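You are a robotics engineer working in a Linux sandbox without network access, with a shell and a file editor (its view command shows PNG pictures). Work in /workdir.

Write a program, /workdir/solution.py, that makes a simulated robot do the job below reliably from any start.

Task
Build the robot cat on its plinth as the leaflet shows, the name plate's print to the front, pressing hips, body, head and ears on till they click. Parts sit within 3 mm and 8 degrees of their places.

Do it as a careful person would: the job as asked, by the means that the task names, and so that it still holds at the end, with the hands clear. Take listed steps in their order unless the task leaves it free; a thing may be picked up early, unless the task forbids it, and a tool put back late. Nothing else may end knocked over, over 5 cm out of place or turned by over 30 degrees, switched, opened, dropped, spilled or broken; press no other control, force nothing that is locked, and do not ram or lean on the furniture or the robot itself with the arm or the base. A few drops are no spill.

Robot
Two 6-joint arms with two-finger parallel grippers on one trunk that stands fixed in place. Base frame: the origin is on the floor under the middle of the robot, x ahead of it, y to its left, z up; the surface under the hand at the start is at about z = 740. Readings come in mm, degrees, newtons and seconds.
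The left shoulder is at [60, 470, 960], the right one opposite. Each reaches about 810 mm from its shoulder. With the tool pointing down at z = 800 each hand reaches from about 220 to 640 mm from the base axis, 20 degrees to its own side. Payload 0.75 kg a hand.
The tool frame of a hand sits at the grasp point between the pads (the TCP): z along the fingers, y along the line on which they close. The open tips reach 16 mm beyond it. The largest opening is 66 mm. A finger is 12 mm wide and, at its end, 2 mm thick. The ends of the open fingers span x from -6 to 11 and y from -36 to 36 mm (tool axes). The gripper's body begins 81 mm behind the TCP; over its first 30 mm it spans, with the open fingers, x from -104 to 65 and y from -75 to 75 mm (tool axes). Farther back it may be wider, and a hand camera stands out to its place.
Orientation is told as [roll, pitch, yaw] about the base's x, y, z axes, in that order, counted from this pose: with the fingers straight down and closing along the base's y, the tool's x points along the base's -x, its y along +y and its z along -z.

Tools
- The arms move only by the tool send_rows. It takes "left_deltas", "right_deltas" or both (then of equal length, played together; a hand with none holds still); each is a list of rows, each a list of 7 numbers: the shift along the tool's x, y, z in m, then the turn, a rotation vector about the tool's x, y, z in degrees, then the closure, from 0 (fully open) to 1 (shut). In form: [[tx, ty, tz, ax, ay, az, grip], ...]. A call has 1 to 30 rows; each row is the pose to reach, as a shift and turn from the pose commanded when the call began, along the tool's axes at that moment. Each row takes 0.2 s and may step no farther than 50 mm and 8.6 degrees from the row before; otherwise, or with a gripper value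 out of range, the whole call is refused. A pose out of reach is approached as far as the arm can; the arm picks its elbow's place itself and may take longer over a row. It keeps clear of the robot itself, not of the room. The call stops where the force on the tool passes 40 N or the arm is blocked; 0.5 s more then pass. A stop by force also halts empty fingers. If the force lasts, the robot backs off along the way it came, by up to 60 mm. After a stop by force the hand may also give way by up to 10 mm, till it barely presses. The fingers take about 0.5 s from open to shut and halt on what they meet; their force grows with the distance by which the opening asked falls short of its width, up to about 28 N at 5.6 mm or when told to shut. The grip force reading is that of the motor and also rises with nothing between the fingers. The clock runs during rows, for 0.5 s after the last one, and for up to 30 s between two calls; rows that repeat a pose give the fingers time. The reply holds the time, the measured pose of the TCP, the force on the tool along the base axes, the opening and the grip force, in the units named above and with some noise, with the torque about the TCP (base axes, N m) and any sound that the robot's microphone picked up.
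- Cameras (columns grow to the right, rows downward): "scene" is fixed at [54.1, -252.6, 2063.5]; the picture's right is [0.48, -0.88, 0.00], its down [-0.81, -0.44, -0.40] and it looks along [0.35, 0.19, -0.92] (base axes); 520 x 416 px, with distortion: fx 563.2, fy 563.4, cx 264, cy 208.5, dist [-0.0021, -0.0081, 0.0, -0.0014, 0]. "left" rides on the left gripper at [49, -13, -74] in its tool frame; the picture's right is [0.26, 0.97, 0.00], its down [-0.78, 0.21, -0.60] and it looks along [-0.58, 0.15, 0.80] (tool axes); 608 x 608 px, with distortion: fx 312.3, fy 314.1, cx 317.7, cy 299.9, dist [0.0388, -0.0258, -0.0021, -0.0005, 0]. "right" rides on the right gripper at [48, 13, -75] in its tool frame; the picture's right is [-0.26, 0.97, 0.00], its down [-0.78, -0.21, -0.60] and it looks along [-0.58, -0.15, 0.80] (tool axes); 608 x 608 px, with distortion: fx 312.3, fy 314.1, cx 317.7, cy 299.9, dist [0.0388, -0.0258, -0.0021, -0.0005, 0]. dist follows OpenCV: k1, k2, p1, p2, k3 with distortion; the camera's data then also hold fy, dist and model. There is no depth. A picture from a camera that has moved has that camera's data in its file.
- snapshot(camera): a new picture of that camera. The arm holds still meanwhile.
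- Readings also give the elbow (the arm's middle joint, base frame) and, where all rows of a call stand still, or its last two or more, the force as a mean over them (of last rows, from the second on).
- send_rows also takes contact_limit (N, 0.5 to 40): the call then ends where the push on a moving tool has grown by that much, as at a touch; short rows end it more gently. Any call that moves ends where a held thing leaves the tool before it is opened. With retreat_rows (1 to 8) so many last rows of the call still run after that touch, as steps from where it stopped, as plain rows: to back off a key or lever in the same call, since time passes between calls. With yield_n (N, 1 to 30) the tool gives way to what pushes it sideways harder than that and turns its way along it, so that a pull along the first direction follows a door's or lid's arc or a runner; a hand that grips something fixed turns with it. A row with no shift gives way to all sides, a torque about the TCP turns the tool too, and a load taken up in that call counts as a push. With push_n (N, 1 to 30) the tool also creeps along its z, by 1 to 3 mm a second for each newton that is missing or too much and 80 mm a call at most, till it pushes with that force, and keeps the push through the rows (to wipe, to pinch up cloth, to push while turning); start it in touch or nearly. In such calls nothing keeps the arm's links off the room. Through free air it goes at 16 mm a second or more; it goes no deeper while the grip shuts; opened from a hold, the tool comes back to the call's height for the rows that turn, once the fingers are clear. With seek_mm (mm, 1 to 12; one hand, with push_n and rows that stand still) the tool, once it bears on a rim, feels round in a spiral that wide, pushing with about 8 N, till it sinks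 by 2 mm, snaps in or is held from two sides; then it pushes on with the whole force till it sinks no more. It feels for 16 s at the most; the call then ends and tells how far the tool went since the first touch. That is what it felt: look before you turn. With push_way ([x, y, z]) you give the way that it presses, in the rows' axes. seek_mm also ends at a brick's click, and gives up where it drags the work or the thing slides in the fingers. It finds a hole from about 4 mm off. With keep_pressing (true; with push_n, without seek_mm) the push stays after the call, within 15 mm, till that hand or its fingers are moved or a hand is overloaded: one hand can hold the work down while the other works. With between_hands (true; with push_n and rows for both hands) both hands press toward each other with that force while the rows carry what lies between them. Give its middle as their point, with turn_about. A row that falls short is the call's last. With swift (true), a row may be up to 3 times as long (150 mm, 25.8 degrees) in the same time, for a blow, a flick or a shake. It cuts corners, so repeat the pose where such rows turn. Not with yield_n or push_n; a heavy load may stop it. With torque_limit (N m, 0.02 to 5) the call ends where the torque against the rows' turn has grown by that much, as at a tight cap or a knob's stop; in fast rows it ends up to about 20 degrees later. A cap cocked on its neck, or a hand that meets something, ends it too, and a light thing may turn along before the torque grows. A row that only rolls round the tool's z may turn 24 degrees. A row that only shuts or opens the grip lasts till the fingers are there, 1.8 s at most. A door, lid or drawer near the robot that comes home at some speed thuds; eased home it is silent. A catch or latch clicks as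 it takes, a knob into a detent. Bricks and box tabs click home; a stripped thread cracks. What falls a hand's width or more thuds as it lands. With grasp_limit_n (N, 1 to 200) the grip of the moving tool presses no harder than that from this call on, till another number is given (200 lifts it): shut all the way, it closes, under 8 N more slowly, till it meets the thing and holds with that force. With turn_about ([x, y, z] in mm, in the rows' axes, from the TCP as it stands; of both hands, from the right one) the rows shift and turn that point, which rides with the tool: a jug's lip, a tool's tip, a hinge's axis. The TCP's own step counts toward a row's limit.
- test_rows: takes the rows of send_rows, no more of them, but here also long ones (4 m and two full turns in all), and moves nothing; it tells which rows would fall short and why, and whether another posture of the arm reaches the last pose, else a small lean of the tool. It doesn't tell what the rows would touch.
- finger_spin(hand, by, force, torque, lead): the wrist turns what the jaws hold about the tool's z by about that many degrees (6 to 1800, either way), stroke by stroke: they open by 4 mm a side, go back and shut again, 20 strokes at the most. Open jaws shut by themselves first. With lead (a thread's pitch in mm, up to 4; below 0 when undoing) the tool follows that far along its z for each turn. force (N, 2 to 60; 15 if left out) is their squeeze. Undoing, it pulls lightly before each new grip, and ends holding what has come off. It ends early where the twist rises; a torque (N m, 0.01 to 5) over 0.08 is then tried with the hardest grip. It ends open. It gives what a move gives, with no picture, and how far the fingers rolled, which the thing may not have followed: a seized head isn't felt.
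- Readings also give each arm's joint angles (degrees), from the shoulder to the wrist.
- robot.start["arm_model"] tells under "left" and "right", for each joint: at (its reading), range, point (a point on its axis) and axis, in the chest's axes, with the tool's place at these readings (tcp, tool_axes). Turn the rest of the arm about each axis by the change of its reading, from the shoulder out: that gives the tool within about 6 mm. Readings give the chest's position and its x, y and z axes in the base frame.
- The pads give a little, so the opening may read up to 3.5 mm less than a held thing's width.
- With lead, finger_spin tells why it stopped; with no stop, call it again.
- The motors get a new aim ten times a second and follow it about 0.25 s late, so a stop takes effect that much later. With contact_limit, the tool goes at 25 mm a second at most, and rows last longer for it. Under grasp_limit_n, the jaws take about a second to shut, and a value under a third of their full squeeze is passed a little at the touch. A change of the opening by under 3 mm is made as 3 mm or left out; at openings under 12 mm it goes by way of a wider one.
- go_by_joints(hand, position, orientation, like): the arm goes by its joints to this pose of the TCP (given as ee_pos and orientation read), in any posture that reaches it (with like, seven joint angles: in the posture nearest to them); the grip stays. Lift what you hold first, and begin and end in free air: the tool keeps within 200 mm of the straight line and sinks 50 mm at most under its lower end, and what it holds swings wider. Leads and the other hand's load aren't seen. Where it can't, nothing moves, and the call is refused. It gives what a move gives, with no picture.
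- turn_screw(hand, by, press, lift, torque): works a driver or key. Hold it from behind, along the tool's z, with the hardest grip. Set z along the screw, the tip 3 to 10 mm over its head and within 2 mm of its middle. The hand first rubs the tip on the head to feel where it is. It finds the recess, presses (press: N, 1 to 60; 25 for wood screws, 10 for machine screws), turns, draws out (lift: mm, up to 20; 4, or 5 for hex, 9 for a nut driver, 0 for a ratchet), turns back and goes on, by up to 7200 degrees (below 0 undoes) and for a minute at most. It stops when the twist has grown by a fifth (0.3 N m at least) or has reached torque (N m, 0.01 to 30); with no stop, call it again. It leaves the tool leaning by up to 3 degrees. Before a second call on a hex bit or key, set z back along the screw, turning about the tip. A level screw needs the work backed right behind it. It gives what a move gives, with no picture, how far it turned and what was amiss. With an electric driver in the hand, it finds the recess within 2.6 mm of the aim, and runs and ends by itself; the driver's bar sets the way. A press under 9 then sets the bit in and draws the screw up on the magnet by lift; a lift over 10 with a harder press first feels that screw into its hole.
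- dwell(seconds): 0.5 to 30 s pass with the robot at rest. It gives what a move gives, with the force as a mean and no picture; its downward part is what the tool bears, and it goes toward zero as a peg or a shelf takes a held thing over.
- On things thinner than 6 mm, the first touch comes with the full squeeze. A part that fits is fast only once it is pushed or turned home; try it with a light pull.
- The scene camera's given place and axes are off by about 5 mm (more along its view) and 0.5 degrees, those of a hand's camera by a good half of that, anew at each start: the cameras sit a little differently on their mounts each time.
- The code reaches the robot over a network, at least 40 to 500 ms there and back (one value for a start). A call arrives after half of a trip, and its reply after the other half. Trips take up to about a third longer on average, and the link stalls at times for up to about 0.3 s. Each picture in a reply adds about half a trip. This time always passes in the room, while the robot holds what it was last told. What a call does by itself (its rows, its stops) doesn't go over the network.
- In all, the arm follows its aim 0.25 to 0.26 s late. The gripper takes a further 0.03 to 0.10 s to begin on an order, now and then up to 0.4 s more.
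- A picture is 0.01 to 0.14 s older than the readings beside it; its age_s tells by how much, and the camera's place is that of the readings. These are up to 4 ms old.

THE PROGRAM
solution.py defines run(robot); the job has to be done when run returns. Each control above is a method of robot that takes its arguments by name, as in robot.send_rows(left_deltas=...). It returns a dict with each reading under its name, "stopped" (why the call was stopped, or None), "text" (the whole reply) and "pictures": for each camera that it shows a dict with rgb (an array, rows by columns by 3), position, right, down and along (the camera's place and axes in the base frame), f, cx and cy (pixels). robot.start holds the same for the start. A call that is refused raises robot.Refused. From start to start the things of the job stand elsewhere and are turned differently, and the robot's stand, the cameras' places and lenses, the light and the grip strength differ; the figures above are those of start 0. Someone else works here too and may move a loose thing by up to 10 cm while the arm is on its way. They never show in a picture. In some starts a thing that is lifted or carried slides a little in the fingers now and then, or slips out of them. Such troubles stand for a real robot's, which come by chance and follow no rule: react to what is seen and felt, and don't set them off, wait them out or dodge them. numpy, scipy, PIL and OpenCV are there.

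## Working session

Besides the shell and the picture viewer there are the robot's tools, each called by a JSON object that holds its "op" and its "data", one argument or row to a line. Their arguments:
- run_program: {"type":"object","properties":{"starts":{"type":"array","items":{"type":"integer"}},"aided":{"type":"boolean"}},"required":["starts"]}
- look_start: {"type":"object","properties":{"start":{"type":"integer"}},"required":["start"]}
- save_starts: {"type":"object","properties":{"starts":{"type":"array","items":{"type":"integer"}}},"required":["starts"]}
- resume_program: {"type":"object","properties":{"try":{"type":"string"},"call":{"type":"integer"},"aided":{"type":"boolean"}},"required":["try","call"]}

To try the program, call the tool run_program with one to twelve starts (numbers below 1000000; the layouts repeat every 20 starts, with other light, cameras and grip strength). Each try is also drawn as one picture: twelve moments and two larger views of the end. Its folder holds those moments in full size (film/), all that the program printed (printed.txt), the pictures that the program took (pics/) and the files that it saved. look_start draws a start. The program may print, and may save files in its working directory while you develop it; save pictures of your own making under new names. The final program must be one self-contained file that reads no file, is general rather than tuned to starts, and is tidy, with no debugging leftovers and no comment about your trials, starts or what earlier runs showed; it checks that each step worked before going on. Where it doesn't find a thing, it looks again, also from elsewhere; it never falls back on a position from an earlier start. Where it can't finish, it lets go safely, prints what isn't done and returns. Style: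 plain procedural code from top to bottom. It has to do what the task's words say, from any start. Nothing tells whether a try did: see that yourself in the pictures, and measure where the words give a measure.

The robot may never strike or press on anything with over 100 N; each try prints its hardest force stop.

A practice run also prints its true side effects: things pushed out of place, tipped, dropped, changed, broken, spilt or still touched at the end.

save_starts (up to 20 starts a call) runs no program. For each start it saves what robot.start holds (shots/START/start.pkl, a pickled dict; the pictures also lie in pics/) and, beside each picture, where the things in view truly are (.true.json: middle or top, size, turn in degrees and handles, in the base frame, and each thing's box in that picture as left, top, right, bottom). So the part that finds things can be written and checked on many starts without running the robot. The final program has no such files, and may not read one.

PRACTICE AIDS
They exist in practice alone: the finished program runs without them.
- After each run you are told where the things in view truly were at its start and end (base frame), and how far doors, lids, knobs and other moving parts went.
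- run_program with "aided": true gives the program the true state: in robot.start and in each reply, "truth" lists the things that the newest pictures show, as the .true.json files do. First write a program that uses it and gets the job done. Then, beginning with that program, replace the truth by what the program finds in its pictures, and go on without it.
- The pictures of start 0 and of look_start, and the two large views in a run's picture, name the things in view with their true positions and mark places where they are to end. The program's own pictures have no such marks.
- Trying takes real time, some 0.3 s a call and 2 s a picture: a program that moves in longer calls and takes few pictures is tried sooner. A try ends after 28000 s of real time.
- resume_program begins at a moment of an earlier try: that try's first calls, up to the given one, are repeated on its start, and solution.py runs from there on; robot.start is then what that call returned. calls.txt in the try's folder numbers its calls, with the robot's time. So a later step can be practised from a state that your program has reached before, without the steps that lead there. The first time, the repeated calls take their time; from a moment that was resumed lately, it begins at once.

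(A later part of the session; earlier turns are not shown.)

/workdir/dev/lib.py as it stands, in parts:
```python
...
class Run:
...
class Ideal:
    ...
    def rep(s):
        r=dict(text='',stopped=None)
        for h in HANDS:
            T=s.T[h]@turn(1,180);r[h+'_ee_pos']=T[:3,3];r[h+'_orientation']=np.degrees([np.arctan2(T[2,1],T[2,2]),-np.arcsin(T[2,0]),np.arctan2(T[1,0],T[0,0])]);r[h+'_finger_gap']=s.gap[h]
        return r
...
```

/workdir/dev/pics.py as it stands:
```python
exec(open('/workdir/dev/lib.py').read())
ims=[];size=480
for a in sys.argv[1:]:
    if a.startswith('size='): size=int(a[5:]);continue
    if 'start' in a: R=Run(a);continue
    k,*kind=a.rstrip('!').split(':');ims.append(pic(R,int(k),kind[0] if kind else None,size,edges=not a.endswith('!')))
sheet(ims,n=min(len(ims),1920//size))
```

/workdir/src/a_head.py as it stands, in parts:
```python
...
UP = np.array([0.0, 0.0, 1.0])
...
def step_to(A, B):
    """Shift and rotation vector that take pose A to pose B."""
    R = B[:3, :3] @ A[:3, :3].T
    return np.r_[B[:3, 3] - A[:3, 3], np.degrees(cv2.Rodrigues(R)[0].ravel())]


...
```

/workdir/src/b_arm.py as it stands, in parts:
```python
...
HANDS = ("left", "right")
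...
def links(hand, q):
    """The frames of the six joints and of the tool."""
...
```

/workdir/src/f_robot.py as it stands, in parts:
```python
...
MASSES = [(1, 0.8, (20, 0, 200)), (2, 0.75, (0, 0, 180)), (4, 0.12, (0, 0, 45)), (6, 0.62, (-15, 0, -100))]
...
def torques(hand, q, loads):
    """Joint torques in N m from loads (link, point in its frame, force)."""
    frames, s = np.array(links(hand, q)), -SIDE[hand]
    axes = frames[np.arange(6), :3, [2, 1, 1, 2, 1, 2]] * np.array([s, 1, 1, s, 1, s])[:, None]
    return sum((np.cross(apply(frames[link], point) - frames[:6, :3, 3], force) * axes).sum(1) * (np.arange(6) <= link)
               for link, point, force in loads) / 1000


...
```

```bash
cd /workdir && for s in 4 21 38 7 12; do echo; sed -n '/MARK surveyed/,/Traceback/p' runs/010_start$s/out.txt | tail -9 | cut -c1-170; done; echo; sed -n '/MARK next hips/,/Traceback/p' runs/010_start22/out.txt | grep -v -e 'at grasp' -e shut -e MARK -e relaxed -e lying| cut -c1-170
```

```text
 119.8 STROKE [-190.86   60.44  -20.56] 4.278036785262181
 128.7 lying plinth [-0.94 -0.82 -0.21] 0.94 415.0 pic 20
 131.6 at grasp [-1.84 -1.07  0.54  0.02  0.24 -0.06]
 134.3 shut [-0.2  -0.58  1.38 -0.13  0.21 -0.22] gap 51.7 of 52.0
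 137.0 slid [ 11.35 -13.32  -6.09  -0.76   0.13  -1.56] 52.0
 142.1 lying plinth [ 5.96  1.56 -0.34] 0.91 457.0 pic 21
 142.1 STROKE [-132.18   46.26  -11.2 ] 2.2473994574299265
 147.9 lying plinth [-10.23   2.93   1.62] 0.15 447.0 pic 22
 147.9 Traceback (most recent call last):

 197.3 STROKE [-176.98   77.93  -18.07] 3.173338762621988
 199.7 lying plinth [0.25 0.26 0.04] 0.93 418.0 pic 34
 201.8 at grasp [-0.08 -0.28  1.42 -0.   -0.08  0.13]
 203.0 shut [-0.29 -0.18  0.62 -0.   -0.07  0.13] gap 51.7 of 52.0
 205.4 slid [  9.06 -12.74  -6.78  -0.89  -0.05  -1.07] 52.1
 209.5 lying plinth [ 5.89  1.8  -0.6 ] 0.87 438.0 pic 35
 209.5 STROKE [-119.34   54.96   -9.76] 1.203598190421014
 214.3 lying plinth [-0.69  3.05 -0.96] 0.02 453.0 pic 36
 214.3 Traceback (most recent call last):

 149.9 STROKE [-222.96   67.06   -8.16] 6.092353881964832
 158.4 lying plinth [ 0.06 -0.46 -0.11] 0.92 426.0 pic 24
 161.2 at grasp [ 2.08  1.16  0.86  0.31 -0.37 -0.12]
 166.1 shut [ 1.09  0.94  2.8   0.01 -0.3  -0.28] gap 51.8 of 52.0
 168.7 slid [  9.73 -12.73  -5.74  -0.49   0.26  -1.56] 52.1
 173.5 lying plinth [ 7.08  0.75 -0.3 ] 0.96 444.0 pic 25
 173.5 STROKE [-162.92   53.35   -4.21] 2.9237051620935715
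 179.6 lying plinth [ 3.46 -1.01  8.43] 0.05 516.0 pic 26
 179.6 Traceback (most recent call last):

 369.4 seat error [-0.26 -0.5   0.57  0.35 -0.35  0.09]
 373.5 stack [ 0.04  0.04  0.15  0.01 -0.04 -0.  ] 0.95 611.0 pic 63
 373.5 SEATED leg [-0.11 -0.5   0.22  0.12 -0.09 -0.05] 0.95 134.0 TRUE [-0.35  0.53  0.  ] yaw -120 tilt 0 plinth [391.0, 0.0] -91.0
 373.5 == MARK next hips call 247 pic 64 cpu 25
 373.5 PULL hips left [-43.4   54.92]
 381.8 lying hips [ 0.06 -0.28 -0.12] 0.81 318.0 pic 64
 383.9 at grasp [ 0.55  0.65  2.51 -0.05 -0.1   0.02]
 387.1 shut [ 0.79  0.51 -0.48  0.22  0.05  0.24] gap 11.1 of 19.581971229993968
 387.1 Traceback (most recent call last):

 333.2 held leg [ 0.01 -0.01  0.12  0.08  0.37 -0.17] 0.86 115.0 gap 23.8 pic 58
 333.2 stack [ 0.18 -0.16 -0.51  0.14  0.07  0.01] 0.87 638.0 pic 58
 333.2 seat error [ 0.59 -0.    1.69 -0.06 -0.04  0.09]
 337.3 stack [-0.04  0.24 -0.68  0.12  0.08 -0.03] 0.95 639.0 pic 59
 337.3 SEATED leg [ 0.37  0.03  0.57 -0.3  -0.26 -0.04] 0.91 132.0 TRUE [0.32 0.26 0.  ] yaw -13 tilt 0 plinth [384.0, 0.0] -89.0
 337.3 == MARK next leg call 214 pic 60 cpu 23
 337.3 TAKE leg right 25.0 [0, 0] 0.1 True
 345.2 lying leg [-1.13 -0.82 -0.21] 0.0 119.0 pic 60
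 345.2 Traceback (most recent call last):

 377.1 TAKE hips left 24.0 [20, 20] 6.0 True
 393.3 held hips [ 0.43  0.11 -1.52 -0.02  0.16 -0.32] 0.95 358.0 gap 22.9 pic 56
 397.8 held hips [ 0.06 -0.12 -0.25  0.14 -0.1   0.17] 0.95 357.0 gap 22.9 pic 57
 397.8 stack [-0.46  0.89  0.17 -0.09  0.03 -0.14] 0.98 168.0 pic 57
 400.9 above [ 0.26 -0.25  0.48  0.03  0.02 -0.07]
 402.8 tried [ -0.36   0.35 -11.28   0.01   0.07  -0.21]
 404.1 pushed 1 [ 0.17 -0.53  1.29 -0.19 -0.33 -0.1 ] False [5.4, -11.2, 11.4]
 405.5 pushed 6 [ 0.19 -0.5   1.27 -0.09 -0.23 -0.16] False [-6.7, 10.6, 12.8]
 407.0    ! send_rows None ['heard: snap']
 407.0 pushed 11 [ 0.06 -0.55  0.16  0.28 -0.04  0.09] True [-2.7, 1.1, 22.1]
 408.5 held hips [-0.1  -0.05 -0.2   0.03 -0.32  0.12] 0.94 354.0 gap 22.9 pic 58
 408.5 stack [ 0.06 -0.22 -0.06 -0.12  0.07  0.03] 1.0 229.0 pic 58
 408.5 seat error [ 0.04  0.05  0.5   0.35  0.27 -0.03]
 413.6 stack [ 0.1   0.09 -0.14 -0.11  0.03 -0.01] 0.99 255.0 pic 59
 413.6 SEATED hips [ 0.22  0.15 -0.01  0.34 -0.11 -0.06] 0.9 354.0 TRUE [-0.4 15.   0. ] yaw 0 tilt 0 plinth [387.0, -4.0] -91.0
 413.6 TAKE tail right 22.0 [10, 10] 1.3 True
 431.1 held tail [-1.17 -0.06  0.82  0.1  -1.13  0.62] 0.75 224.0 gap 20.8 pic 61
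 435.7 held tail [ 0.29  0.09 -0.38 -0.24  1.15  0.01] 0.71 230.0 gap 20.8 pic 62
 435.7 stack [ 0.08 -0.9   0.34  0.07  0.11  0.07] 0.85 485.0 pic 62
 442.0 above [-0.49  0.4   1.25 -0.09 -0.02 -0.1 ]
 444.0 tried [-0.49 -0.44 -9.91 -0.08 -0.3  -0.07]
 446.1 pushed 1 [ 0.27  0.53  0.02  0.32 -0.11 -0.08] False [2.6, 4.0, 5.9]
 447.5 pushed 6 [ 0.29  0.64 -0.15  0.02 -0.2  -0.04] False [-9.9, -12.6, 10.7]
 448.9 held tail [-0.1  -0.07  0.04  0.18 -0.28  0.1 ] 0.72 231.0 gap 20.8 pic 63
 448.9 stack [-0.09  0.15  0.12  0.08  0.15  0.04] 0.71 501.0 pic 63
 448.9 seat error [ 0.69  0.27  3.41 -0.19 -0.33 -0.32]
 454.1 stack [ 0.09 -0.02  0.42  0.1   0.12  0.08] 0.82 401.0 pic 64
 454.1 SEATED tail [ 0.41  0.25 -0.14 -0.04  0.29 -0.04] 0.93 220.0 TRUE [-0.91  3.99  0.  ] yaw 0 tilt 0 plinth [387.0, -4.0] -91.0
 454.1 TAKE body left 12.0 [10, 10] 6.8 True
 469.9 held body [-1.79  0.51 -2.03 -0.44 -0.28 -0.06] 0.91 434.0 gap 11.3 pic 66
 475.2 held body [ 0.06 -0.01 -0.06  0.02  0.07 -0.07] 0.91 436.0 gap 11.3 pic 67
 475.2 stack [ 0.49  1.26  0.26 -0.02 -0.16  0.08] 0.97 229.0 pic 67
 482.0 above [ 0.44 -0.55  0.66 -0.   -0.1   0.15]
 483.8 tried [-0.24 -0.12 -7.38  0.1   0.11 -0.07]
 485.9 pushed 1 [-0.26 -0.43  1.52 -0.19  0.01 -0.2 ] False [14.0, -19.7, 6.7]
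 487.3 pushed 6 [-0.37 -0.56  1.47 -0.2  -0.19 -0.02] False [2.5, -3.4, 13.4]
 488.7 pushed 11 [-0.47 -0.56  1.27 -0.11 -0.19  0.  ] False [-5.3, 6.9, 16.2]
 490.1    ! send_rows None ['heard: snap']
 490.1 pushed 15 [-0.36 -0.15  0.48 -0.11 -0.19 -0.01] True [-12.1, 17.8, 19.5]
 491.7 held body [ 0.22  0.29 -0.14 -0.29  0.18 -0.23] 0.93 435.0 gap 11.3 pic 68
 491.7 stack [-0.13 -0.11  0.42 -0.03  0.01 -0.  ] 0.96 270.0 pic 68
 491.7 seat error [-0.39  0.03  0.41  0.13 -0.08  0.28]
 496.9 stack [ 0.37  0.13  0.15 -0.09  0.02  0.02] 0.97 260.0 pic 69
 496.9 SEATED body [-0.5  -0.17  0.69  0.09 -0.09  0.23] 0.89 458.0 TRUE [-0.14 -0.    0.  ] yaw 0 tilt 0 plinth [387.0, -4.0] -91.0
 496.9 TAKE arm left 28.0 [20, 20] 2.3 True
 512.3 held arm [-1.5  -0.08 -2.58  0.34 -0.12  0.19] 0.94 176.0 gap 27.1 pic 71
 515.7 held arm [-0.02  0.11  0.02 -0.14 -0.04 -0.08] 0.98 175.0 gap 27.1 pic 72
 515.7 stack [-0.33 -0.41  0.26 -0.19  0.02  0.07] 0.96 454.0 pic 72
 519.9 above [-0.64  0.25 -0.19  0.11  0.08  0.24]
 521.5 tried [ -0.85   0.33 -10.6    0.1    0.19   0.08]
 524.1 pushed 1 [-1.26  0.6   0.41 -0.34 -0.21 -0.13] False [4.0, -2.9, 7.7]
 525.5 pushed 6 [-1.16  0.6   0.3  -0.35 -0.13  0.04] False [-2.7, 2.1, 12.6]
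 526.9 held arm [ 0.07 -0.15 -0.19  0.18 -0.11  0.06] 0.99 177.0 gap 27.1 pic 73
 526.9 stack [-0.25  0.18  0.42 -0.11 -0.08  0.06] 0.95 540.0 pic 73
 526.9 seat error [-0.58 -0.01  0.07 -0.91 -0.03 -0.16]
 532.1 stack [-0.07  0.29  0.66 -0.13 -0.06  0.09] 0.93 555.0 pic 74
 532.1 SEATED arm [-0.66 -0.77 -0.44 -1.01  0.12 -0.2 ] 0.99 191.0 TRUE [0.73 0.79 0.  ] yaw 0 tilt 1 plinth [387.0, -4.0] -91.0
 532.1 TAKE arm right 28.0 [20, 20] 2.4 True
 547.8 held arm [-1.13 -0.08 -0.58  0.17 -0.17 -0.19] 0.93 181.0 gap 27.1 pic 76
 551.3 held arm [ 0.07 -0.08 -0.    0.02  0.12  0.07] 0.9 182.0 gap 27.1 pic 77
 551.3 stack [-0.1  -1.05  0.64  0.13  0.05 -0.16] 0.96 457.0 pic 77
 555.8 above [ 0.11  0.39 -0.1  -0.03 -0.11 -0.09]
 557.5 tried [ 0.02 -0.34 -8.88 -0.31  0.01 -0.08]
 560.2 pushed 1 [ 0.02  0.31 -0.04  0.05  0.24 -0.03] False [2.1, 1.7, 8.6]
 561.6 pushed 6 [ 0.27  0.15 -0.21  0.33 -0.13  0.05] False [8.6, 6.1, 15.2]
 563.0 held arm [ 0.08  0.17 -0.18 -0.09 -0.03  0.24] 0.92 179.0 gap 27.1 pic 78
 563.0 stack [ 0.2   0.03  0.56  0.02 -0.01 -0.2 ] 0.9 546.0 pic 78
 563.0 seat error [0.19 0.08 0.05 0.35 0.16 0.19]
 568.2 stack [-0.1  -0.1   0.73  0.09  0.01  0.14] 0.92 549.0 pic 79
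 568.2 SEATED arm [ 0.08  0.41 -0.09  0.53  0.11  0.2 ] 0.92 199.0 TRUE [-0.55  0.77  0.  ] yaw 0 tilt 1 plinth [387.0, -4.0] -91.0
 568.2 TAKE collar right 44.0 [10, 10] 5.5 True
 582.7 held collar [ 0.41  0.07  0.18 -0.25  0.46 -0.22] 0.99 196.0 gap 42.8 pic 81
 587.5 held collar [ 0.05  0.04 -0.25 -0.13 -0.01 -0.15] 0.94 197.0 gap 42.8 pic 82
 587.5 stack [-0.8  -0.1   0.82  0.05 -0.24  0.4 ] 0.96 541.0 pic 82
 589.5 above [0.29 0.6  0.39 0.14 0.08 0.04]
 591.4 tried [ 0.53 -0.47 -6.85 -0.14 -0.12 -0.3 ]
 593.4 pushed 1 [ 0.16 -0.15 -0.19  0.17 -0.02 -0.29] False [9.0, 12.7, 8.9]
 594.8 pushed 6 [ 0.25 -0.03 -0.48  0.16 -0.12 -0.09] False [10.6, 15.3, 19.2]
 596.2 held collar [-0.14 -0.07  0.15  0.63  1.05 -0.04] 0.84 159.0 gap 42.8 pic 83
 596.2 stack [ 0.05  0.06  1.3   0.01 -0.12  0.02] 0.96 753.0 pic 83
 596.2 seat error [ 1.08  0.26  3.36 -0.24  0.76 -0.26]
 601.2 stack [-0.11  0.26  1.13  0.1  -0.11  0.01] 0.95 657.0 pic 84
 601.2 SEATED collar [ 0.91  0.24 -0.66  0.46  0.85 -0.1 ] 0.97 158.0 TRUE [-0.09 -3.    0.  ] yaw 0 tilt 0 plinth [387.0, -4.0] -91.0
 601.2 TAKE head right 52.0 [30, 30] 3.5 True
 614.6 held head [-1.58 -0.08 -1.9   0.33 -0.03 -0.07] 0.97 377.0 gap 51.2 pic 86
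 619.5 held head [ 0.07  0.    0.03 -0.    0.1  -0.01] 0.95 376.0 gap 51.2 pic 87
 619.5 stack [ 0.67 -0.5   0.62  0.17 -0.13 -0.13] 0.68 118.0 pic 87
 623.9 above [ 0.    0.64 -0.91  0.11  0.06  0.12]
 625.5 tried [-0.02  0.22 -5.51  0.23  0.14 -0.16]
 627.5 pushed 1 [ 0.21  0.33  5.31  0.42 -0.04 -0.22] False [1.0, -3.0, 13.5]
 629.6 pushed 6 [ 0.42  0.32  4.8   0.33  0.05 -0.17] False [-3.2, -4.0, 16.8]
 631.6    ! send_rows None ['heard: snap']
 631.6 pushed 11 [ 0.06  0.    0.4   0.34  0.14 -0.29] True [6.7, 5.1, 21.0]
 633.2 held head [ 0.   -0.01 -0.01  0.01  0.04  0.03] 0.95 376.0 gap 51.2 pic 88
 633.2 stack [-0.01  0.3   0.61  0.08 -0.03 -0.12] 0.94 124.0 pic 88
 633.2 seat error [-0.11  0.03  0.34  0.37  0.14 -0.17]
 638.4 stack [1.05 0.35 0.14 0.08 0.07 0.07] 0.94 31.0 pic 89
 638.4 SEATED head [-0.69 -0.19  0.94  0.51 -0.   -0.21] 0.93 328.0 TRUE [-0.14 -0.    0.  ] yaw 0 tilt 1 plinth [387.0, -4.0] -91.0
 638.4 TAKE ear left 18.0 [10, 10] 1.5 True
 653.7 held ear [-0.84  0.12  0.65  0.21 -0.15  0.43] 0.83 72.0 gap 17.4 pic 91
 658.3 held ear [-0.22  0.33  1.24 -0.39  1.47 -0.7 ] 0.82 73.0 gap 17.4 pic 92
 658.3 stack [-0.01  0.56  1.13 -0.01  0.25 -0.07] 0.78 401.0 pic 92
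 661.5 above [ 0.24 -0.06  1.08 -0.28  0.   -0.08]
 663.3 tried [ 0.52  0.35 -2.04 -0.56 -0.52 -0.03]
 664.7 held ear [ 0.09 -0.03 -0.28  0.13 -0.25  0.04] 0.88 73.0 gap 17.4 pic 93
 664.7 stack [-1.16 -0.16  0.91 -0.01 -0.06  0.14] 0.85 415.0 pic 93
 670.8 above [0.1  0.14 1.02 0.04 0.03 0.1 ]
 672.6 tried [-0.04 -0.45 -3.88 -0.34 -0.19 -0.02]
 674.6 pushed 1 [-0.06 -0.38 -0.61 -0.15 -0.    0.09] False [2.9, -2.7, 8.3]
 676.1 pushed 6 [-0.26  0.14 -1.07 -0.42 -0.3  -0.11] False [5.9, -6.2, 16.1]
 677.8 pushed 11 [-0.34  0.44 -1.17 -0.05 -0.1   0.1 ] False [-6.3, 8.2, 14.0]
 679.2    ! send_rows None ['heard: snap']
 679.2 pushed 15 [ 0.03  0.56 -2.34 -0.44 -0.42  0.18] True [11.6, -12.5, 31.8]
 680.6 held ear [-0.04 -0.14 -0.83  0.01 -0.99  0.21] 0.96 47.0 gap 17.4 pic 94
 680.6 stack [ 0.06  0.53  0.6  -0.28 -0.1   0.1 ] 0.86 508.0 pic 94
 680.6 seat error [ 0.31 -0.17 -1.19 -1.32 -0.45 -0.18]
 685.7 stack [-0.22 -0.3   0.42 -0.14 -0.11  0.03] 0.86 465.0 pic 95
 685.7 SEATED ear [ 0.73 -0.13 -1.04 -0.43 -0.62  1.11] 0.94 71.0 TRUE [-1.14 -0.37  0.  ] yaw 0 tilt 1 plinth [387.0, -4.0] -91.0
 685.7 TAKE ear right 18.0 [10, 10] 1.0 True
 702.4 held ear [-0.81  0.2  -0.03 -0.69 -0.57 -0.54] 1.0 81.0 gap 17.4 pic 97
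 706.9 held ear [-0.14 -0.92  1.29  1.58  1.64  1.02] 0.9 81.0 gap 17.4 pic 98
 706.9 stack [-0.01 -1.26  0.97  0.09 -0.04  0.  ] 0.86 438.0 pic 98
 713.8 above [-0.09  0.88 -1.45  0.02  0.19 -0.05]
 715.4 tried [ 0.2   0.7  -8.95  0.11  0.18 -0.04]
 716.8 pushed 1 [ 0.5   1.01 -0.32  0.11 -0.02 -0.07] False [12.6, 13.9, 7.8]
 718.2 pushed 6 [ 1.01  0.3  -0.78  0.11 -0.21 -0.1 ] False [12.6, 14.6, 19.9]
 719.8 pushed 11 [ 0.91 -0.22 -1.07 -0.09  0.38 -0.11] False [-9.5, -10.6, 13.9]
 721.2 pushed 15 [ 0.51 -0.82 -0.94  0.2   0.08 -0.03] False [9.6, 10.5, 18.6]
 723.0    ! send_rows stopped in row 3 (right hand): the force on the tool passed its limit at 40 N (the readings are from after the stop); the commanded pose is now the 
 723.0 Traceback (most recent call last):
```

View /workdir/runs/010_start4/film.png

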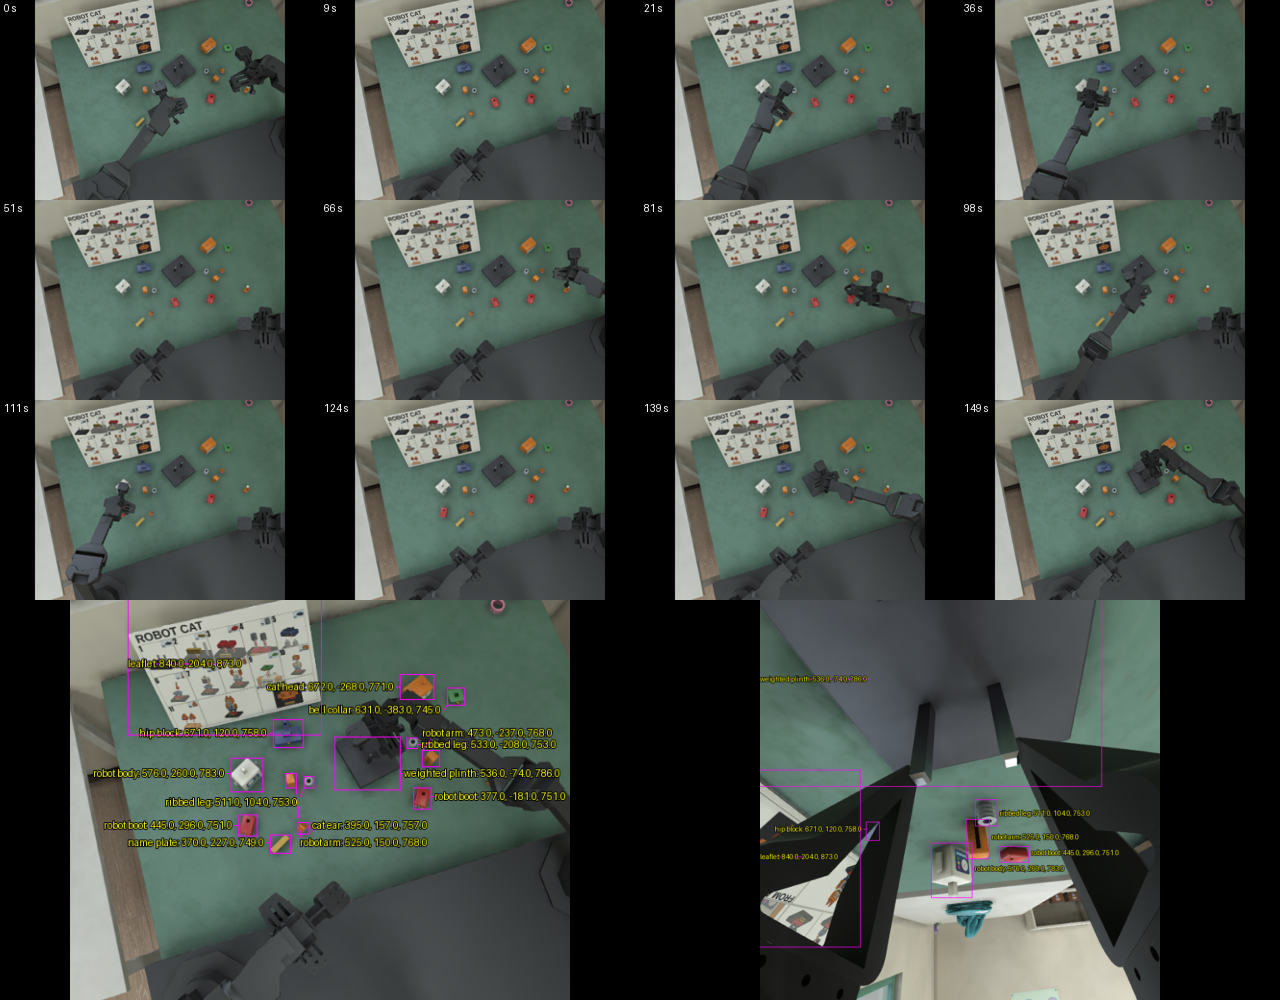

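```bash
cd /workdir && grep -h -B1 relaxed runs/010_start22/out.txt | cut -c1-70 | grep -v '^--' | paste - - | cut -c1-150; grep -n -e 'TAKE leg' -e 'lying leg' runs/010_start12/out.txt; python dev/pics.py size=480 010_start12 60 010_start22 87 89 91:ear 92:ear 93:ear! 95 98:ear
```

```text
 217.7 pushed 6 [ 0.   -0.19 -0.18 -0.12  0.    0.  ] False [-8.4, 14.	 219.1 relaxed [-0.   -0.11 -0.06 -0.13 -0.1   0.1 ]
 252.8 pushed 6 [ 0.52 -0.29  0.51  0.03 -0.09  0.02] False [8.8, -12.	 254.3 relaxed [ 0.04 -0.17  2.57  0.12  0.1   0.15]
 286.7 pushed 6 [ 0.02  0.48 -0.02 -0.11 -0.02 -0.04] False [-13.9, -1	 288.1 relaxed [ 0.03  0.36  0.07 -0.21  0.08 -0.05]
 330.7 pushed 6 [-0.28 -0.42  0.47 -0.25  0.02  0.08] False [-11.4, 8.	 332.2 relaxed [-0.26 -0.32  0.66 -0.19  0.13  0.04]
 370.6 pushed 6 [-1.06 -0.74  0.11  0.12 -0.13 -0.15] False [7.9, 10.3	 372.0 relaxed [-1.17 -0.76  0.3   0.17 -0.05 -0.13]
 407.0 pushed 11 [ 0.06 -0.55  0.16  0.28 -0.04  0.09] True [-2.7, 1.1	 408.5 relaxed [ 0.17 -0.43  0.24  0.28  0.06  0.1 ]
 447.5 pushed 6 [ 0.29  0.64 -0.15  0.02 -0.2  -0.04] False [-9.9, -12	 448.9 relaxed [ 0.4   0.7   3.33 -0.08 -0.01 -0.2 ]
 490.1 pushed 15 [-0.36 -0.15  0.48 -0.11 -0.19 -0.01] True [-12.1, 17	 491.7 relaxed [-0.26 -0.04  0.65 -0.11 -0.09 -0.  ]
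 525.5 pushed 6 [-1.16  0.6   0.3  -0.35 -0.13  0.04] False [-2.7, 2.1	 526.9 relaxed [-1.04  0.59  0.38 -0.74 -0.23  0.04]
 561.6 pushed 6 [ 0.27  0.15 -0.21  0.33 -0.13  0.05] False [8.6, 6.1,	 563.0 relaxed [ 0.18 -0.05 -0.02  0.33 -0.13  0.15]
 594.8 pushed 6 [ 0.25 -0.03 -0.48  0.16 -0.12 -0.09] False [10.6, 15.	 596.2 relaxed [ 0.44  0.47  3.74  0.26 -0.23 -0.2 ]
 631.6 pushed 11 [ 0.06  0.    0.4   0.34  0.14 -0.29] True [6.7, 5.1,	 633.2 relaxed [ 0.15  0.11  0.31  0.34  0.13 -0.39]
 679.2 pushed 15 [ 0.03  0.56 -2.34 -0.44 -0.42  0.18] True [11.6, -12	 680.6 relaxed [ 0.32  0.46 -2.16 -0.63 -0.42  0.17]
81: 123.4 TAKE leg right 25.0 [0, 0] 0.1 True
82: 131.4 lying leg [0.2  0.11 0.31] 0.98 112.0 pic 24
88: 145.9 lying leg [ 0.48 -0.5   0.86] 0.97 117.0 pic 27
89: 145.9 TAKE leg left 25.0 [20, 20] 1.9 True
90: 153.9 lying leg [0.08 0.3  0.46] 0.98 132.0 pic 28
96: 171.3 lying leg [-0.35  0.13  0.66] 0.98 133.0 pic 31
179: 307.8 TAKE leg left 25.0 [0, 0] 0.1 True
180: 316.9 lying leg [ 0.1   0.22 -0.11] 0.98 121.0 pic 55
198: 337.3 TAKE leg right 25.0 [0, 0] 0.1 True
199: 345.2 lying leg [-1.13 -0.82 -0.21] 0.0 119.0 pic 60
```

View /workdir/view/a.png

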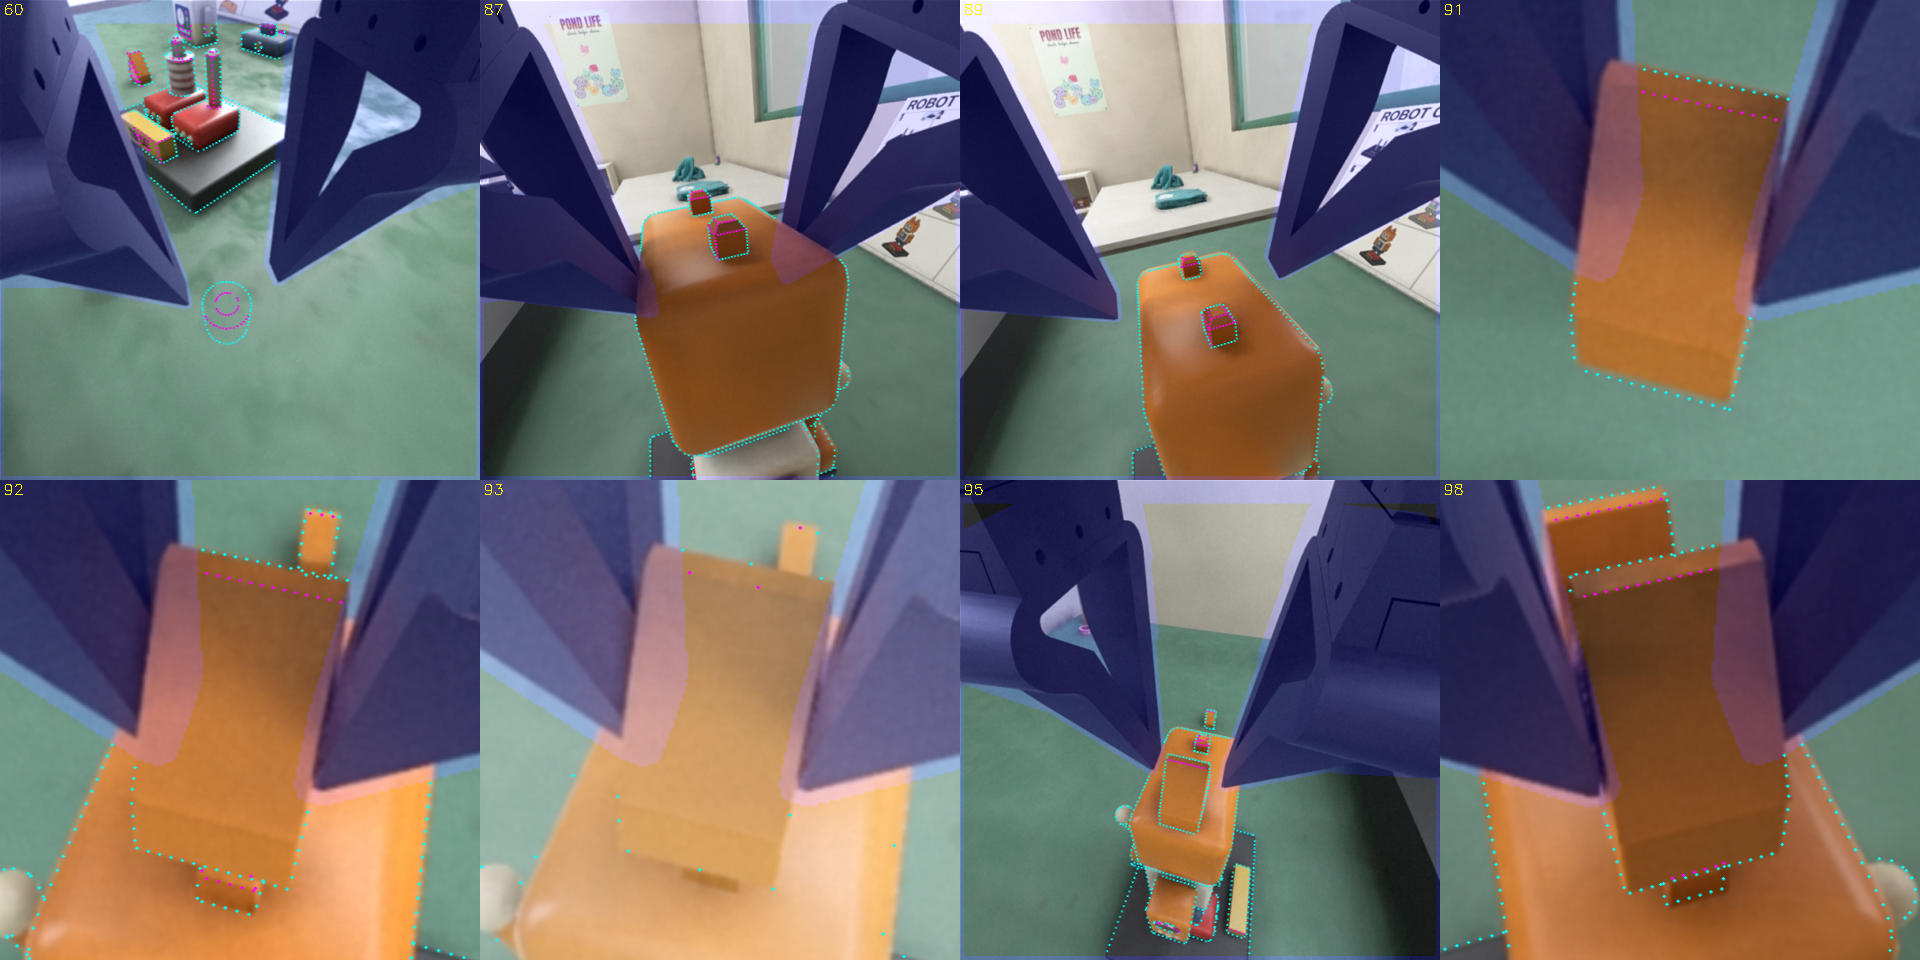

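```bash
cd /workdir && cat > dev/t3.py <<'E'
exec(open('/workdir/dev/lib.py').read())
R=Run('010_start12');last=None
for k,(r,m,st) in enumerate(R.views):
    L=[t['centre'][:2] for t in r.get('truth') or [] if t['name']=='ribbed leg' and t['centre'][1]<-50]
    if L and k>23: print(k,m['t'],m['name'],L,end='; ')
print()
for n in ('010_start22','010_start12'):
    R=Run(n);prev={};rows=None
    for i,e in enumerate(R.log):
        if e[0]=='send_rows': rows=list(e[1].values())[0];rep=e[2]
        if e[0]=='sent':
            d=e[1];h=d['hand']
            if len(rows)==3 and rows[0]==rows[2] and h in prev and np.abs(d['q']-d['q0'])[1:3].max()>0.17:
                print(n[-2:],d['t'],h[0],'dq',(d['q']-d['q0'])[[1,2,4]],'old err',(prev[h]-d['q0'])[[1,2,4]],'new err',(d['cmd']-d['q0'])[[1,2,4]],'q',d['q'][1:3],rep[h+'_contact_force'],round(rows[0][6],1))
            prev[h]=d['cmd']
    print(R.marks[-1][1]['arms']['right']['lag'].T)
E
python dev/t3.py
```

```text
24 131.4 right [[456.0, -105.0]]; 25 136.4 right [[454.0, -106.0]]; 26 139.0 right [[283.0, -152.0]]; 27 145.9 right [[282.0, -153.0]]; 28 153.9 left [[282.0, -153.0]]; 29 159.9 left [[282.0, -153.0]]; 30 163.9 left [[282.0, -153.0]]; 31 171.3 left [[282.0, -153.0]]; 32 179.8 right [[282.0, -153.0]]; 33 189.5 right [[282.0, -153.0]]; 34 191.5 right [[282.0, -153.0]]; 35 201.2 right [[282.0, -153.0]]; 36 203.2 right [[282.0, -153.0]]; 37 212.9 right [[282.0, -153.0]]; 38 215.2 right [[282.0, -153.0]]; 39 224.6 right [[282.0, -153.0]]; 40 231.8 left [[282.0, -153.0]]; 41 236.8 left [[282.0, -153.0]]; 42 240.6 left [[282.0, -153.0]]; 43 248.0 left [[282.0, -153.0]]; 44 252.8 left [[282.0, -153.0]]; 45 256.8 left [[282.0, -153.0]]; 46 262.8 left [[282.0, -153.0]]; 47 266.1 left [[282.0, -153.0]]; 48 275.2 left [[282.0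, -153.0]]; 49 279.6 left [[282.0, -153.0]]; 50 286.9 right [[282.0, -153.0]]; 51 292.7 right [[282.0, -153.0]]; 52 295.6 right [[282.0, -153.0]]; 53 303.6 right [[282.0, -153.0]]; 54 307.8 right [[282.0, -153.0]]; 55 316.9 left [[282.0, -153.0]]; 56 321.7 left [[282.0, -153.0]]; 57 325.3 left [[282.0, -153.0]]; 58 333.2 left [[282.0, -153.0]]; 59 337.3 left [[282.0, -153.0]]; 60 345.2 right [[266.0, -73.0]]; 
22 156.5 r dq [-0.01  0.18  0.01] old err [-2.86 -0.13  0.42] new err [-1.69 -0.14 -0.09] q [50.64 70.07] [13.3, 8.8, -0.4] 1.0
22 157.9 r dq [-0.06  0.51 -0.22] old err [-1.67 -0.33 -0.1 ] new err [-1.69 -0.14 -0.09] q [50.58 70.58] [0.8, 2.1, -3.0] 0.7
22 171.1 r dq [-0.16  0.26  0.34] old err [-2.94  0.11  0.1 ] new err [-1.66 -0.21 -0.09] q [46.43 70.34] [-13.7, -7.6, 0.4] 1.0
22 185.1 r dq [-0.03  0.25 -0.21] old err [-2.24  0.26 -0.39] new err [-1.59 -0.43  0.  ] q [57.4  46.41] [-10.4, -11.9, -0.5] 1.0
22 205.2 l dq [ 0.04 -0.25  0.28] old err [-0.6  -1.01 -0.02] new err [-1.44 -0.39  0.04] q [41.75 85.65] [-2.4, 0.7, 0.0] 1.0
22 254.3 l dq [-0.12 -0.19  0.49] old err [-0.25  0.63 -0.51] new err [-1.77 -0.41  0.02] q [53.97 55.33] [-9.0, 11.7, -2.9] 1.0
22 257.8 l dq [ 0.06 -0.33  0.41] old err [-1.7  -0.52  0.08] new err [-1.77 -0.41  0.02] q [54.01 54.99] [-7.1, 10.2, -1.9] 0.0
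22 288.1 r dq [ 0.08 -0.19  0.24] old err [ 0.55  0.37 -0.6 ] new err [-1.69 -0.28 -0.05] q [52.03 59.87] [1.2, -0.3, 0.3] 1.0
22 290.2 r dq [-0.12  0.19 -0.15] old err [-1.89  0.09 -0.44] new err [-1.69 -0.28 -0.04] q [52.03 59.87] [2.1, 1.2, -0.5] 1.0
22 374.1 r dq [-0.09  0.21 -0.24] old err [-1.67 -0.18 -0.28] new err [-1.59 -0.39 -0.01] q [43.99 71.17] [-0.5, -0.6, -1.4] 1.0
22 391.3 l dq [ 0.04 -0.46  0.44] old err [-0.38 -0.64 -0.22] new err [-1.76 -0.34 -0.09] q [63.69 39.38] [-15.5, 9.4, -0.6] 1.0
22 448.9 r dq [ 0.11 -0.9   0.99] old err [ 0.83 -0.36  0.27] new err [-1.86 -0.32 -0.06] q [55.23 42.98] [-14.8, -18.4, -3.9] 1.0
22 451.0 r dq [-0.   -0.48  0.54] old err [-1.87  0.38 -0.88] new err [-1.86 -0.32 -0.06] q [55.14 42.71] [-14.1, -18.7, -3.4] 1.0
22 452.4 r dq [-0.03 -0.64  0.47] old err [-1.86  0.16 -0.59] new err [-1.86 -0.32 -0.06] q [55.11 42.06] [-11.2, -16.7, -2.7] 0.5
22 468.0 l dq [ 0.19 -0.65  0.32] old err [-0.21 -0.41 -0.11] new err [-1.78 -0.51 -0.12] q [60.64 35.7 ] [-1.4, 1.5, -2.1] 1.0
22 510.3 l dq [ 0.06 -0.71  0.53] old err [-2.5   0.   -0.06] new err [-1.91 -0.27 -0.14] q [63.02 40.64] [-14.9, 6.1, -1.5] 1.0
22 526.9 l dq [-0.17  0.38 -0.49] old err [ 1.18 -0.23  0.53] new err [-1.57 -0.14 -0.2 ] q [32.63 80.32] [12.0, -11.4, 3.5] 1.0
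22 529.0 l dq [-0.17  0.31 -0.38] old err [-1.44 -0.52  0.35] new err [-1.57 -0.14 -0.21] q [32.49 80.63] [11.5, -11.4, 4.1] 1.0
22 530.4 l dq [ 0.03  0.26 -0.16] old err [-1.4  -0.45  0.18] new err [-1.57 -0.14 -0.21] q [32.52 80.89] [9.2, -9.5, -0.2] 0.4
22 545.8 r dq [ 0.13 -0.25  0.5 ] old err [-0.22  0.17 -0.35] new err [-1.55 -0.21 -0.04] q [43.21 80.81] [-10.0, -3.3, -1.8] 1.0
22 565.2 r dq [-0.13  0.23 -0.22] old err [-1.65 -0.14 -0.32] new err [-1.54 -0.37 -0.04] q [31.44 82.3 ] [0.8, 1.0, -1.6] 1.0
22 596.2 r dq [-0.05 -0.69  0.62] old err [ 0.56  0.54 -0.18] new err [-1.78 -0.33 -0.04] q [44.64 48.6 ] [-11.9, -19.6, -6.0] 1.0
22 598.4 r dq [ 0.05 -0.29  0.29] old err [-1.71  0.39 -0.65] new err [-1.78 -0.33 -0.04] q [44.68 48.28] [-10.2, -15.4, -7.0] 1.0
22 599.7 r dq [ 0.03 -0.7   0.45] old err [-1.83 -0.04 -0.34] new err [-1.78 -0.33 -0.04] q [44.72 47.58] [-10.1, -15.4, -5.0] 0.2
22 612.6 r dq [ 0.02 -0.17  0.49] old err [-1.36  0.14 -0.28] new err [-1.74 -0.43 -0.05] q [57.98 53.16] [0.1, -0.3, -2.0] 1.0
[[ 0.18  1.28  0.59  0.09  0.36  0.11]
 [ 0.    0.21  0.06  0.78  0.15  0.32]
 [ 0.01 -0.08  0.03  0.02  0.1   0.08]]
12 120.4 l dq [ 0.14 -0.19  0.03] old err [ 0.44 -0.79  0.01] new err [-1.18 -0.34  0.05] q [ 27.49 108.56] [0.4, -0.3, -0.3] 1.0
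12 187.8 r dq [-0.02 -0.37  0.4 ] old err [-1.42 -0.57 -0.18] new err [-1.48 -0.51  0.01] q [51.59 63.62] [-11.5, -8.1, -0.8] 0.7
12 194.8 r dq [ 0.03 -0.27  0.68] old err [-0.31  0.01 -0.28] new err [-1.66 -0.41 -0.04] q [55.51 52.6 ] [-21.7, -14.8, -3.9] 1.0
12 199.5 r dq [-0.07  0.19 -0.41] old err [-1.6  -0.23 -0.4 ] new err [-1.57 -0.39 -0.03] q [48.7  66.58] [12.4, 9.0, -0.6] 0.7
12 206.5 r dq [ 0.08 -0.22  0.57] old err [-0.73  0.83 -0.83] new err [-1.72 -0.32 -0.05] q [54.21 53.86] [-16.1, -15.0, -4.3] 1.0
12 211.2 r dq [-0.01  0.22 -0.28] old err [-1.57 -0.44 -0.07] new err [-1.65 -0.31 -0.05] q [49.38 64.15] [2.6, 4.1, -2.3] 0.7
12 218.5 r dq [ 0.01  0.22 -0.18] old err [-0.35  0.14 -0.42] new err [-1.68 -0.33 -0.02] q [54.88 52.37] [-6.5, -7.6, -2.7] 1.0
12 260.8 l dq [-0.02 -0.22  0.15] old err [-2.12 -0.48 -0.02] new err [-1.11 -0.33  0.05] q [ 29.53 110.51] [-3.5, 1.7, 0.5] 1.0
12 276.6 l dq [ 0.15 -0.3   0.4 ] old err [-1.56 -0.53  0.17] new err [-1.63 -0.36 -0.03] q [53.78 56.82] [-5.6, 8.2, -1.7] 1.0
12 305.1 r dq [-0.14  0.29 -0.28] old err [-1.92 -0.06 -0.29] new err [-1.77 -0.36 -0.01] q [54.28 56.63] [2.2, 5.2, -0.5] 1.0
12 333.2 l dq [ 0.02 -0.29  0.26] old err [ 1.01 -0.14 -0.06] new err [-1.48 -0.56  0.07] q [53.26 53.02] [-11.1, 13.5, -1.2] 1.0
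12 334.8 l dq [ 0.02 -0.26  0.42] old err [-1.52 -0.24 -0.13] new err [-1.48 -0.56  0.07] q [53.3  52.72] [-10.7, 13.8, -1.8] 1.0
[[ 0.12  1.18  0.58  0.18  0.37  0.2 ]
 [ 0.    0.19  0.08  0.79  0.34  0.21]
 [ 0.02  0.02  0.14 -0.01 -0.02  0.05]]
```

```bash
cd /workdir && cat > dev/t3.py <<'E'
exec(open('/workdir/dev/lib.py').read())
def jac(h,q):
    T=links(h,q)[-1];return np.array([step_to(T,links(h,q+d)[-1]) for d in np.eye(6)*.01]).T*100
D=[]
for n in ('010_start22','010_start12','010_start7'):
    R=Run(n);prev={}
    for i,e in enumerate(R.log):
        if e[0]=='send_rows': rows=np.array(list(e[1].values())[0]);rep=e[2]
        if e[0]=='sent' and not rep['stopped']:
            d=e[1];h=d['hand'];q=d['q'];J=jac(h,q)
            tau=-(J[:3].T@rep[h+'_contact_force'])*180/np.pi/1000-J[3:].T@rep[h+'_torque']
            w=torques(h,q,[(l,c,-9.81*m*UP) for l,m,c in MASSES])
            D.append(dict(n=n,h=h,t=d['t'],q=q,e=d['cmd']-q,tau=tau,w=w,J=J,step=d['cmd']-prev.get(h,d['cmd']),rows=len(rows),held=d['held']));prev[h]=d['cmd']
for n in ('010_start22','010_start12','010_start7'):
  for h in HANDS:
    S=[d for d in D if d['n']==n and d['h']==h];out=[]
    for j in range(6):
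        A=np.array([[d['tau'][j],-d['w'][j],1] for d in S]);b=np.array([d['e'][j] for d in S]);x=np.linalg.lstsq(A,b,rcond=None)[0]
        out.append('K%.2f g%.2f c%.2f s%.2f'%(1/x[0],x[1],x[2],(A@x-b).std()))
        for d,r in zip(S,A@x-b): d.setdefault('dev',np.zeros(6))[j]=r
    print(n,h[0],' | '.join(out))
for d in D:
    if d['n']=='010_start22' and (430<d['t']<455 or 515<d['t']<533): print(d['t'],d['rows'],'step',d['step'][[1,2,4]],'dev',d['dev'],'cart',d['J']@d['dev'])
pickle.dump(D,open('/tmp/D.pkl','wb'))
E
python dev/t3.py
```

```text
010_start22 l K27.32 g0.00 c0.01 s0.13 | K4.68 g-0.03 c-1.55 s1.09 | K14.74 g-0.06 c-0.41 s0.52 | K6.98 g0.40 c0.03 s0.25 | K193.34 g0.17 c-0.14 s0.43 | K0.53 g-9.62 c-0.09 s0.29
010_start22 r K6.10 g0.00 c-0.02 s0.17 | K4.87 g-0.02 c-1.61 s0.96 | K10.02 g-0.20 c-0.88 s0.47 | K4.14 g0.72 c-0.01 s0.19 | K-72.57 g0.27 c-0.09 s0.37 | K1.21 g0.73 c-0.11 s0.20
010_start12 l K8.71 g0.00 c0.04 s0.12 | K4.22 g-0.08 c-1.71 s0.72 | K13.28 g0.15 c0.11 s0.34 | K7.91 g1.15 c0.03 s0.15 | K65.02 g0.85 c0.05 s0.29 | K0.79 g-8.86 c0.06 s0.24
010_start12 r K3.97 g0.00 c-0.01 s0.18 | K4.24 g-0.01 c-1.40 s0.78 | K16.06 g-0.08 c-0.61 s0.45 | K2.59 g1.64 c0.05 s0.25 | K14.76 g1.02 c0.04 s0.33 | K0.45 g-23.80 c0.12 s0.23
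010_start7 l K21.23 g0.00 c-0.03 s0.11 | K3.57 g-0.02 c-1.48 s0.78 | K11.43 g0.14 c0.08 s0.27 | K4.99 g1.36 c-0.01 s0.19 | K31.85 g1.15 c0.08 s0.32 | K0.50 g-13.24 c-0.07 s0.25
010_start7 r K4.39 g0.00 c0.00 s0.13 | K3.93 g0.04 c-1.02 s0.95 | K13.83 g0.06 c-0.21 s0.28 | K2.99 g1.03 c0.04 s0.18 | K-218.98 g1.04 c0.02 s0.24 | K0.53 g-10.32 c0.01 s0.18
431.1 6 step [-6.63 -1.12  5.86] dev [-0.04  0.15  0.64  0.02 -0.39  0.06] cart [-2.56 -1.24 -4.47 -0.12  0.39 -0.17]
435.7 15 step [ 16.66 -37.51  27.14] dev [-0.37  0.05 -0.9   0.21  0.78 -0.52] cart [ 2.84 -1.55  4.12  0.12  0.11  0.08]
437.6 2 step [-3.16  3.03 -2.83] dev [-0.24  2.44 -0.01  0.16  0.25 -0.33] cart [ -1.79  -5.54 -25.38  -2.07   1.74   0.05]
438.8 2 step [-0.15  0.06  0.06] dev [ 0.03  2.42  0.04  0.05  0.21 -0.19] cart [ -3.61  -4.04 -25.44  -2.12   1.65   0.19]
440.0 2 step [ 0.   -0.   -0.03] dev [-0.09  2.1   0.76 -0.11 -0.22 -0.14] cart [ -2.72  -5.78 -25.82  -2.18   1.51   0.08]
441.0 1 step [ 1.85 -1.15  0.49] dev [ 0.12 -0.98 -0.03  0.02 -0.03  0.06] cart [ 0.18  2.45 10.33  0.85 -0.61  0.07]
442.0 1 step [-0.75  1.15 -0.54] dev [-0.01  1.1  -0.31 -0.05  0.53  0.15] cart [-1.34 -2.19 -9.81 -1.05  0.75 -0.2 ]
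444.0 5 step [ 2.14  1.13 -1.46] dev [ 0.06 -1.55 -0.03 -0.46 -0.6   0.19] cart [ 4.03  3.8  16.64  1.49 -1.67  0.  ]
446.1 6 step [ 0.15  0.78 -1.2 ] dev [-0.01 -0.27 -0.1   0.02 -0.08  0.11] cart [ 0.8   0.99  3.37  0.38 -0.25 -0.11]
447.5 3 step [ 1.52 -1.    0.72] dev [ 0.03 -1.35  0.15 -0.17 -0.36  0.12] cart [ 2.31  2.64 13.39  1.16 -1.07 -0.03]
448.9 3 step [-2.69  0.04 -0.33] dev [-0.04 -0.46 -1.4   0.12  0.99 -0.17] cart [ 2.16  2.64 12.18  0.74 -0.45  0.01]
451.0 3 step [ 0.01 -0.7   0.83] dev [ 0.09 -0.51 -0.95  0.    0.53 -0.09] cart [ 1.25  3.08 10.34  0.73 -0.57  0.13]
452.4 3 step [-0.   -0.48  0.54] dev [ 0.14 -0.33 -1.   -0.05  0.45 -0.12] cart [ 1.    3.34  8.9   0.65 -0.59  0.22]
454.1 4 step [-2.17 -4.34  4.68] dev [-0.02  0.74  0.58 -0.11 -0.48  0.03] cart [ -0.55  -1.66 -10.72  -0.73   0.43   0.  ]
515.7 9 step [-29.5   36.36 -20.69] dev [-0.31  1.68 -0.28  0.36  0.41 -0.59] cart [  0.93   1.39 -14.04   0.95   1.31  -0.29]
517.6 2 step [ 3.15  1.03 -1.37] dev [-0.11 -0.32 -0.6  -0.46  0.29  0.38] cart [ 2.94  0.23  5.93 -0.15 -0.61  0.25]
518.9 2 step [-2.74  0.04  0.52] dev [ 0.03  1.54  0.01 -0.17 -0.12 -0.08] cart [ -0.16   0.57 -14.61   1.14   0.87  -0.1 ]
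519.9 1 step [ 1.88 -0.98 -0.16] dev [ 0.02 -0.78  0.33 -0.02 -0.   -0.01] cart [-0.84  0.7   5.38 -0.31 -0.34 -0.03]
521.5 4 step [ 1.59  2.12 -1.84] dev [ 0.09 -0.59 -0.1  -0.13 -0.03  0.37] cart [ 0.28 -0.94  6.02 -0.4  -0.46  0.22]
524.1 9 step [ 2.63  3.71 -6.08] dev [-0.05 -0.66  0.13 -0.   -0.19 -0.06] cart [ 1.1  -0.21  5.55 -0.48 -0.54  0.06]
525.5 3 step [ 0.94 -0.17  0.51] dev [-0.12 -1.07  0.24  0.59 -0.7  -0.28] cart [ 2.18 -1.98  9.76 -1.37 -0.84  0.34]
526.9 3 step [-2.76  0.09 -0.73] dev [-0.05  0.74  0.71  0.29 -0.45 -0.32] cart [ -2.17   2.21 -10.47   0.58   0.75   0.02]
529.0 3 step [-0.13  0.38 -0.56] dev [ 0.02  0.79  0.64  0.02 -0.33  0.04] cart [ -2.41   2.38 -10.88   0.82   0.79   0.14]
530.4 3 step [-0.17  0.31 -0.38] dev [ 0.02  0.45  0.44 -0.05 -0.12 -0.  ] cart [-1.82  1.85 -6.65  0.59  0.5  -0.  ]
532.1 4 step [-3.21 -2.07  3.71] dev [-0.04  0.45  0.71  0.25 -0.58 -0.3 ] cart [-1.26  1.39 -7.71  0.31  0.44  0.05]
```

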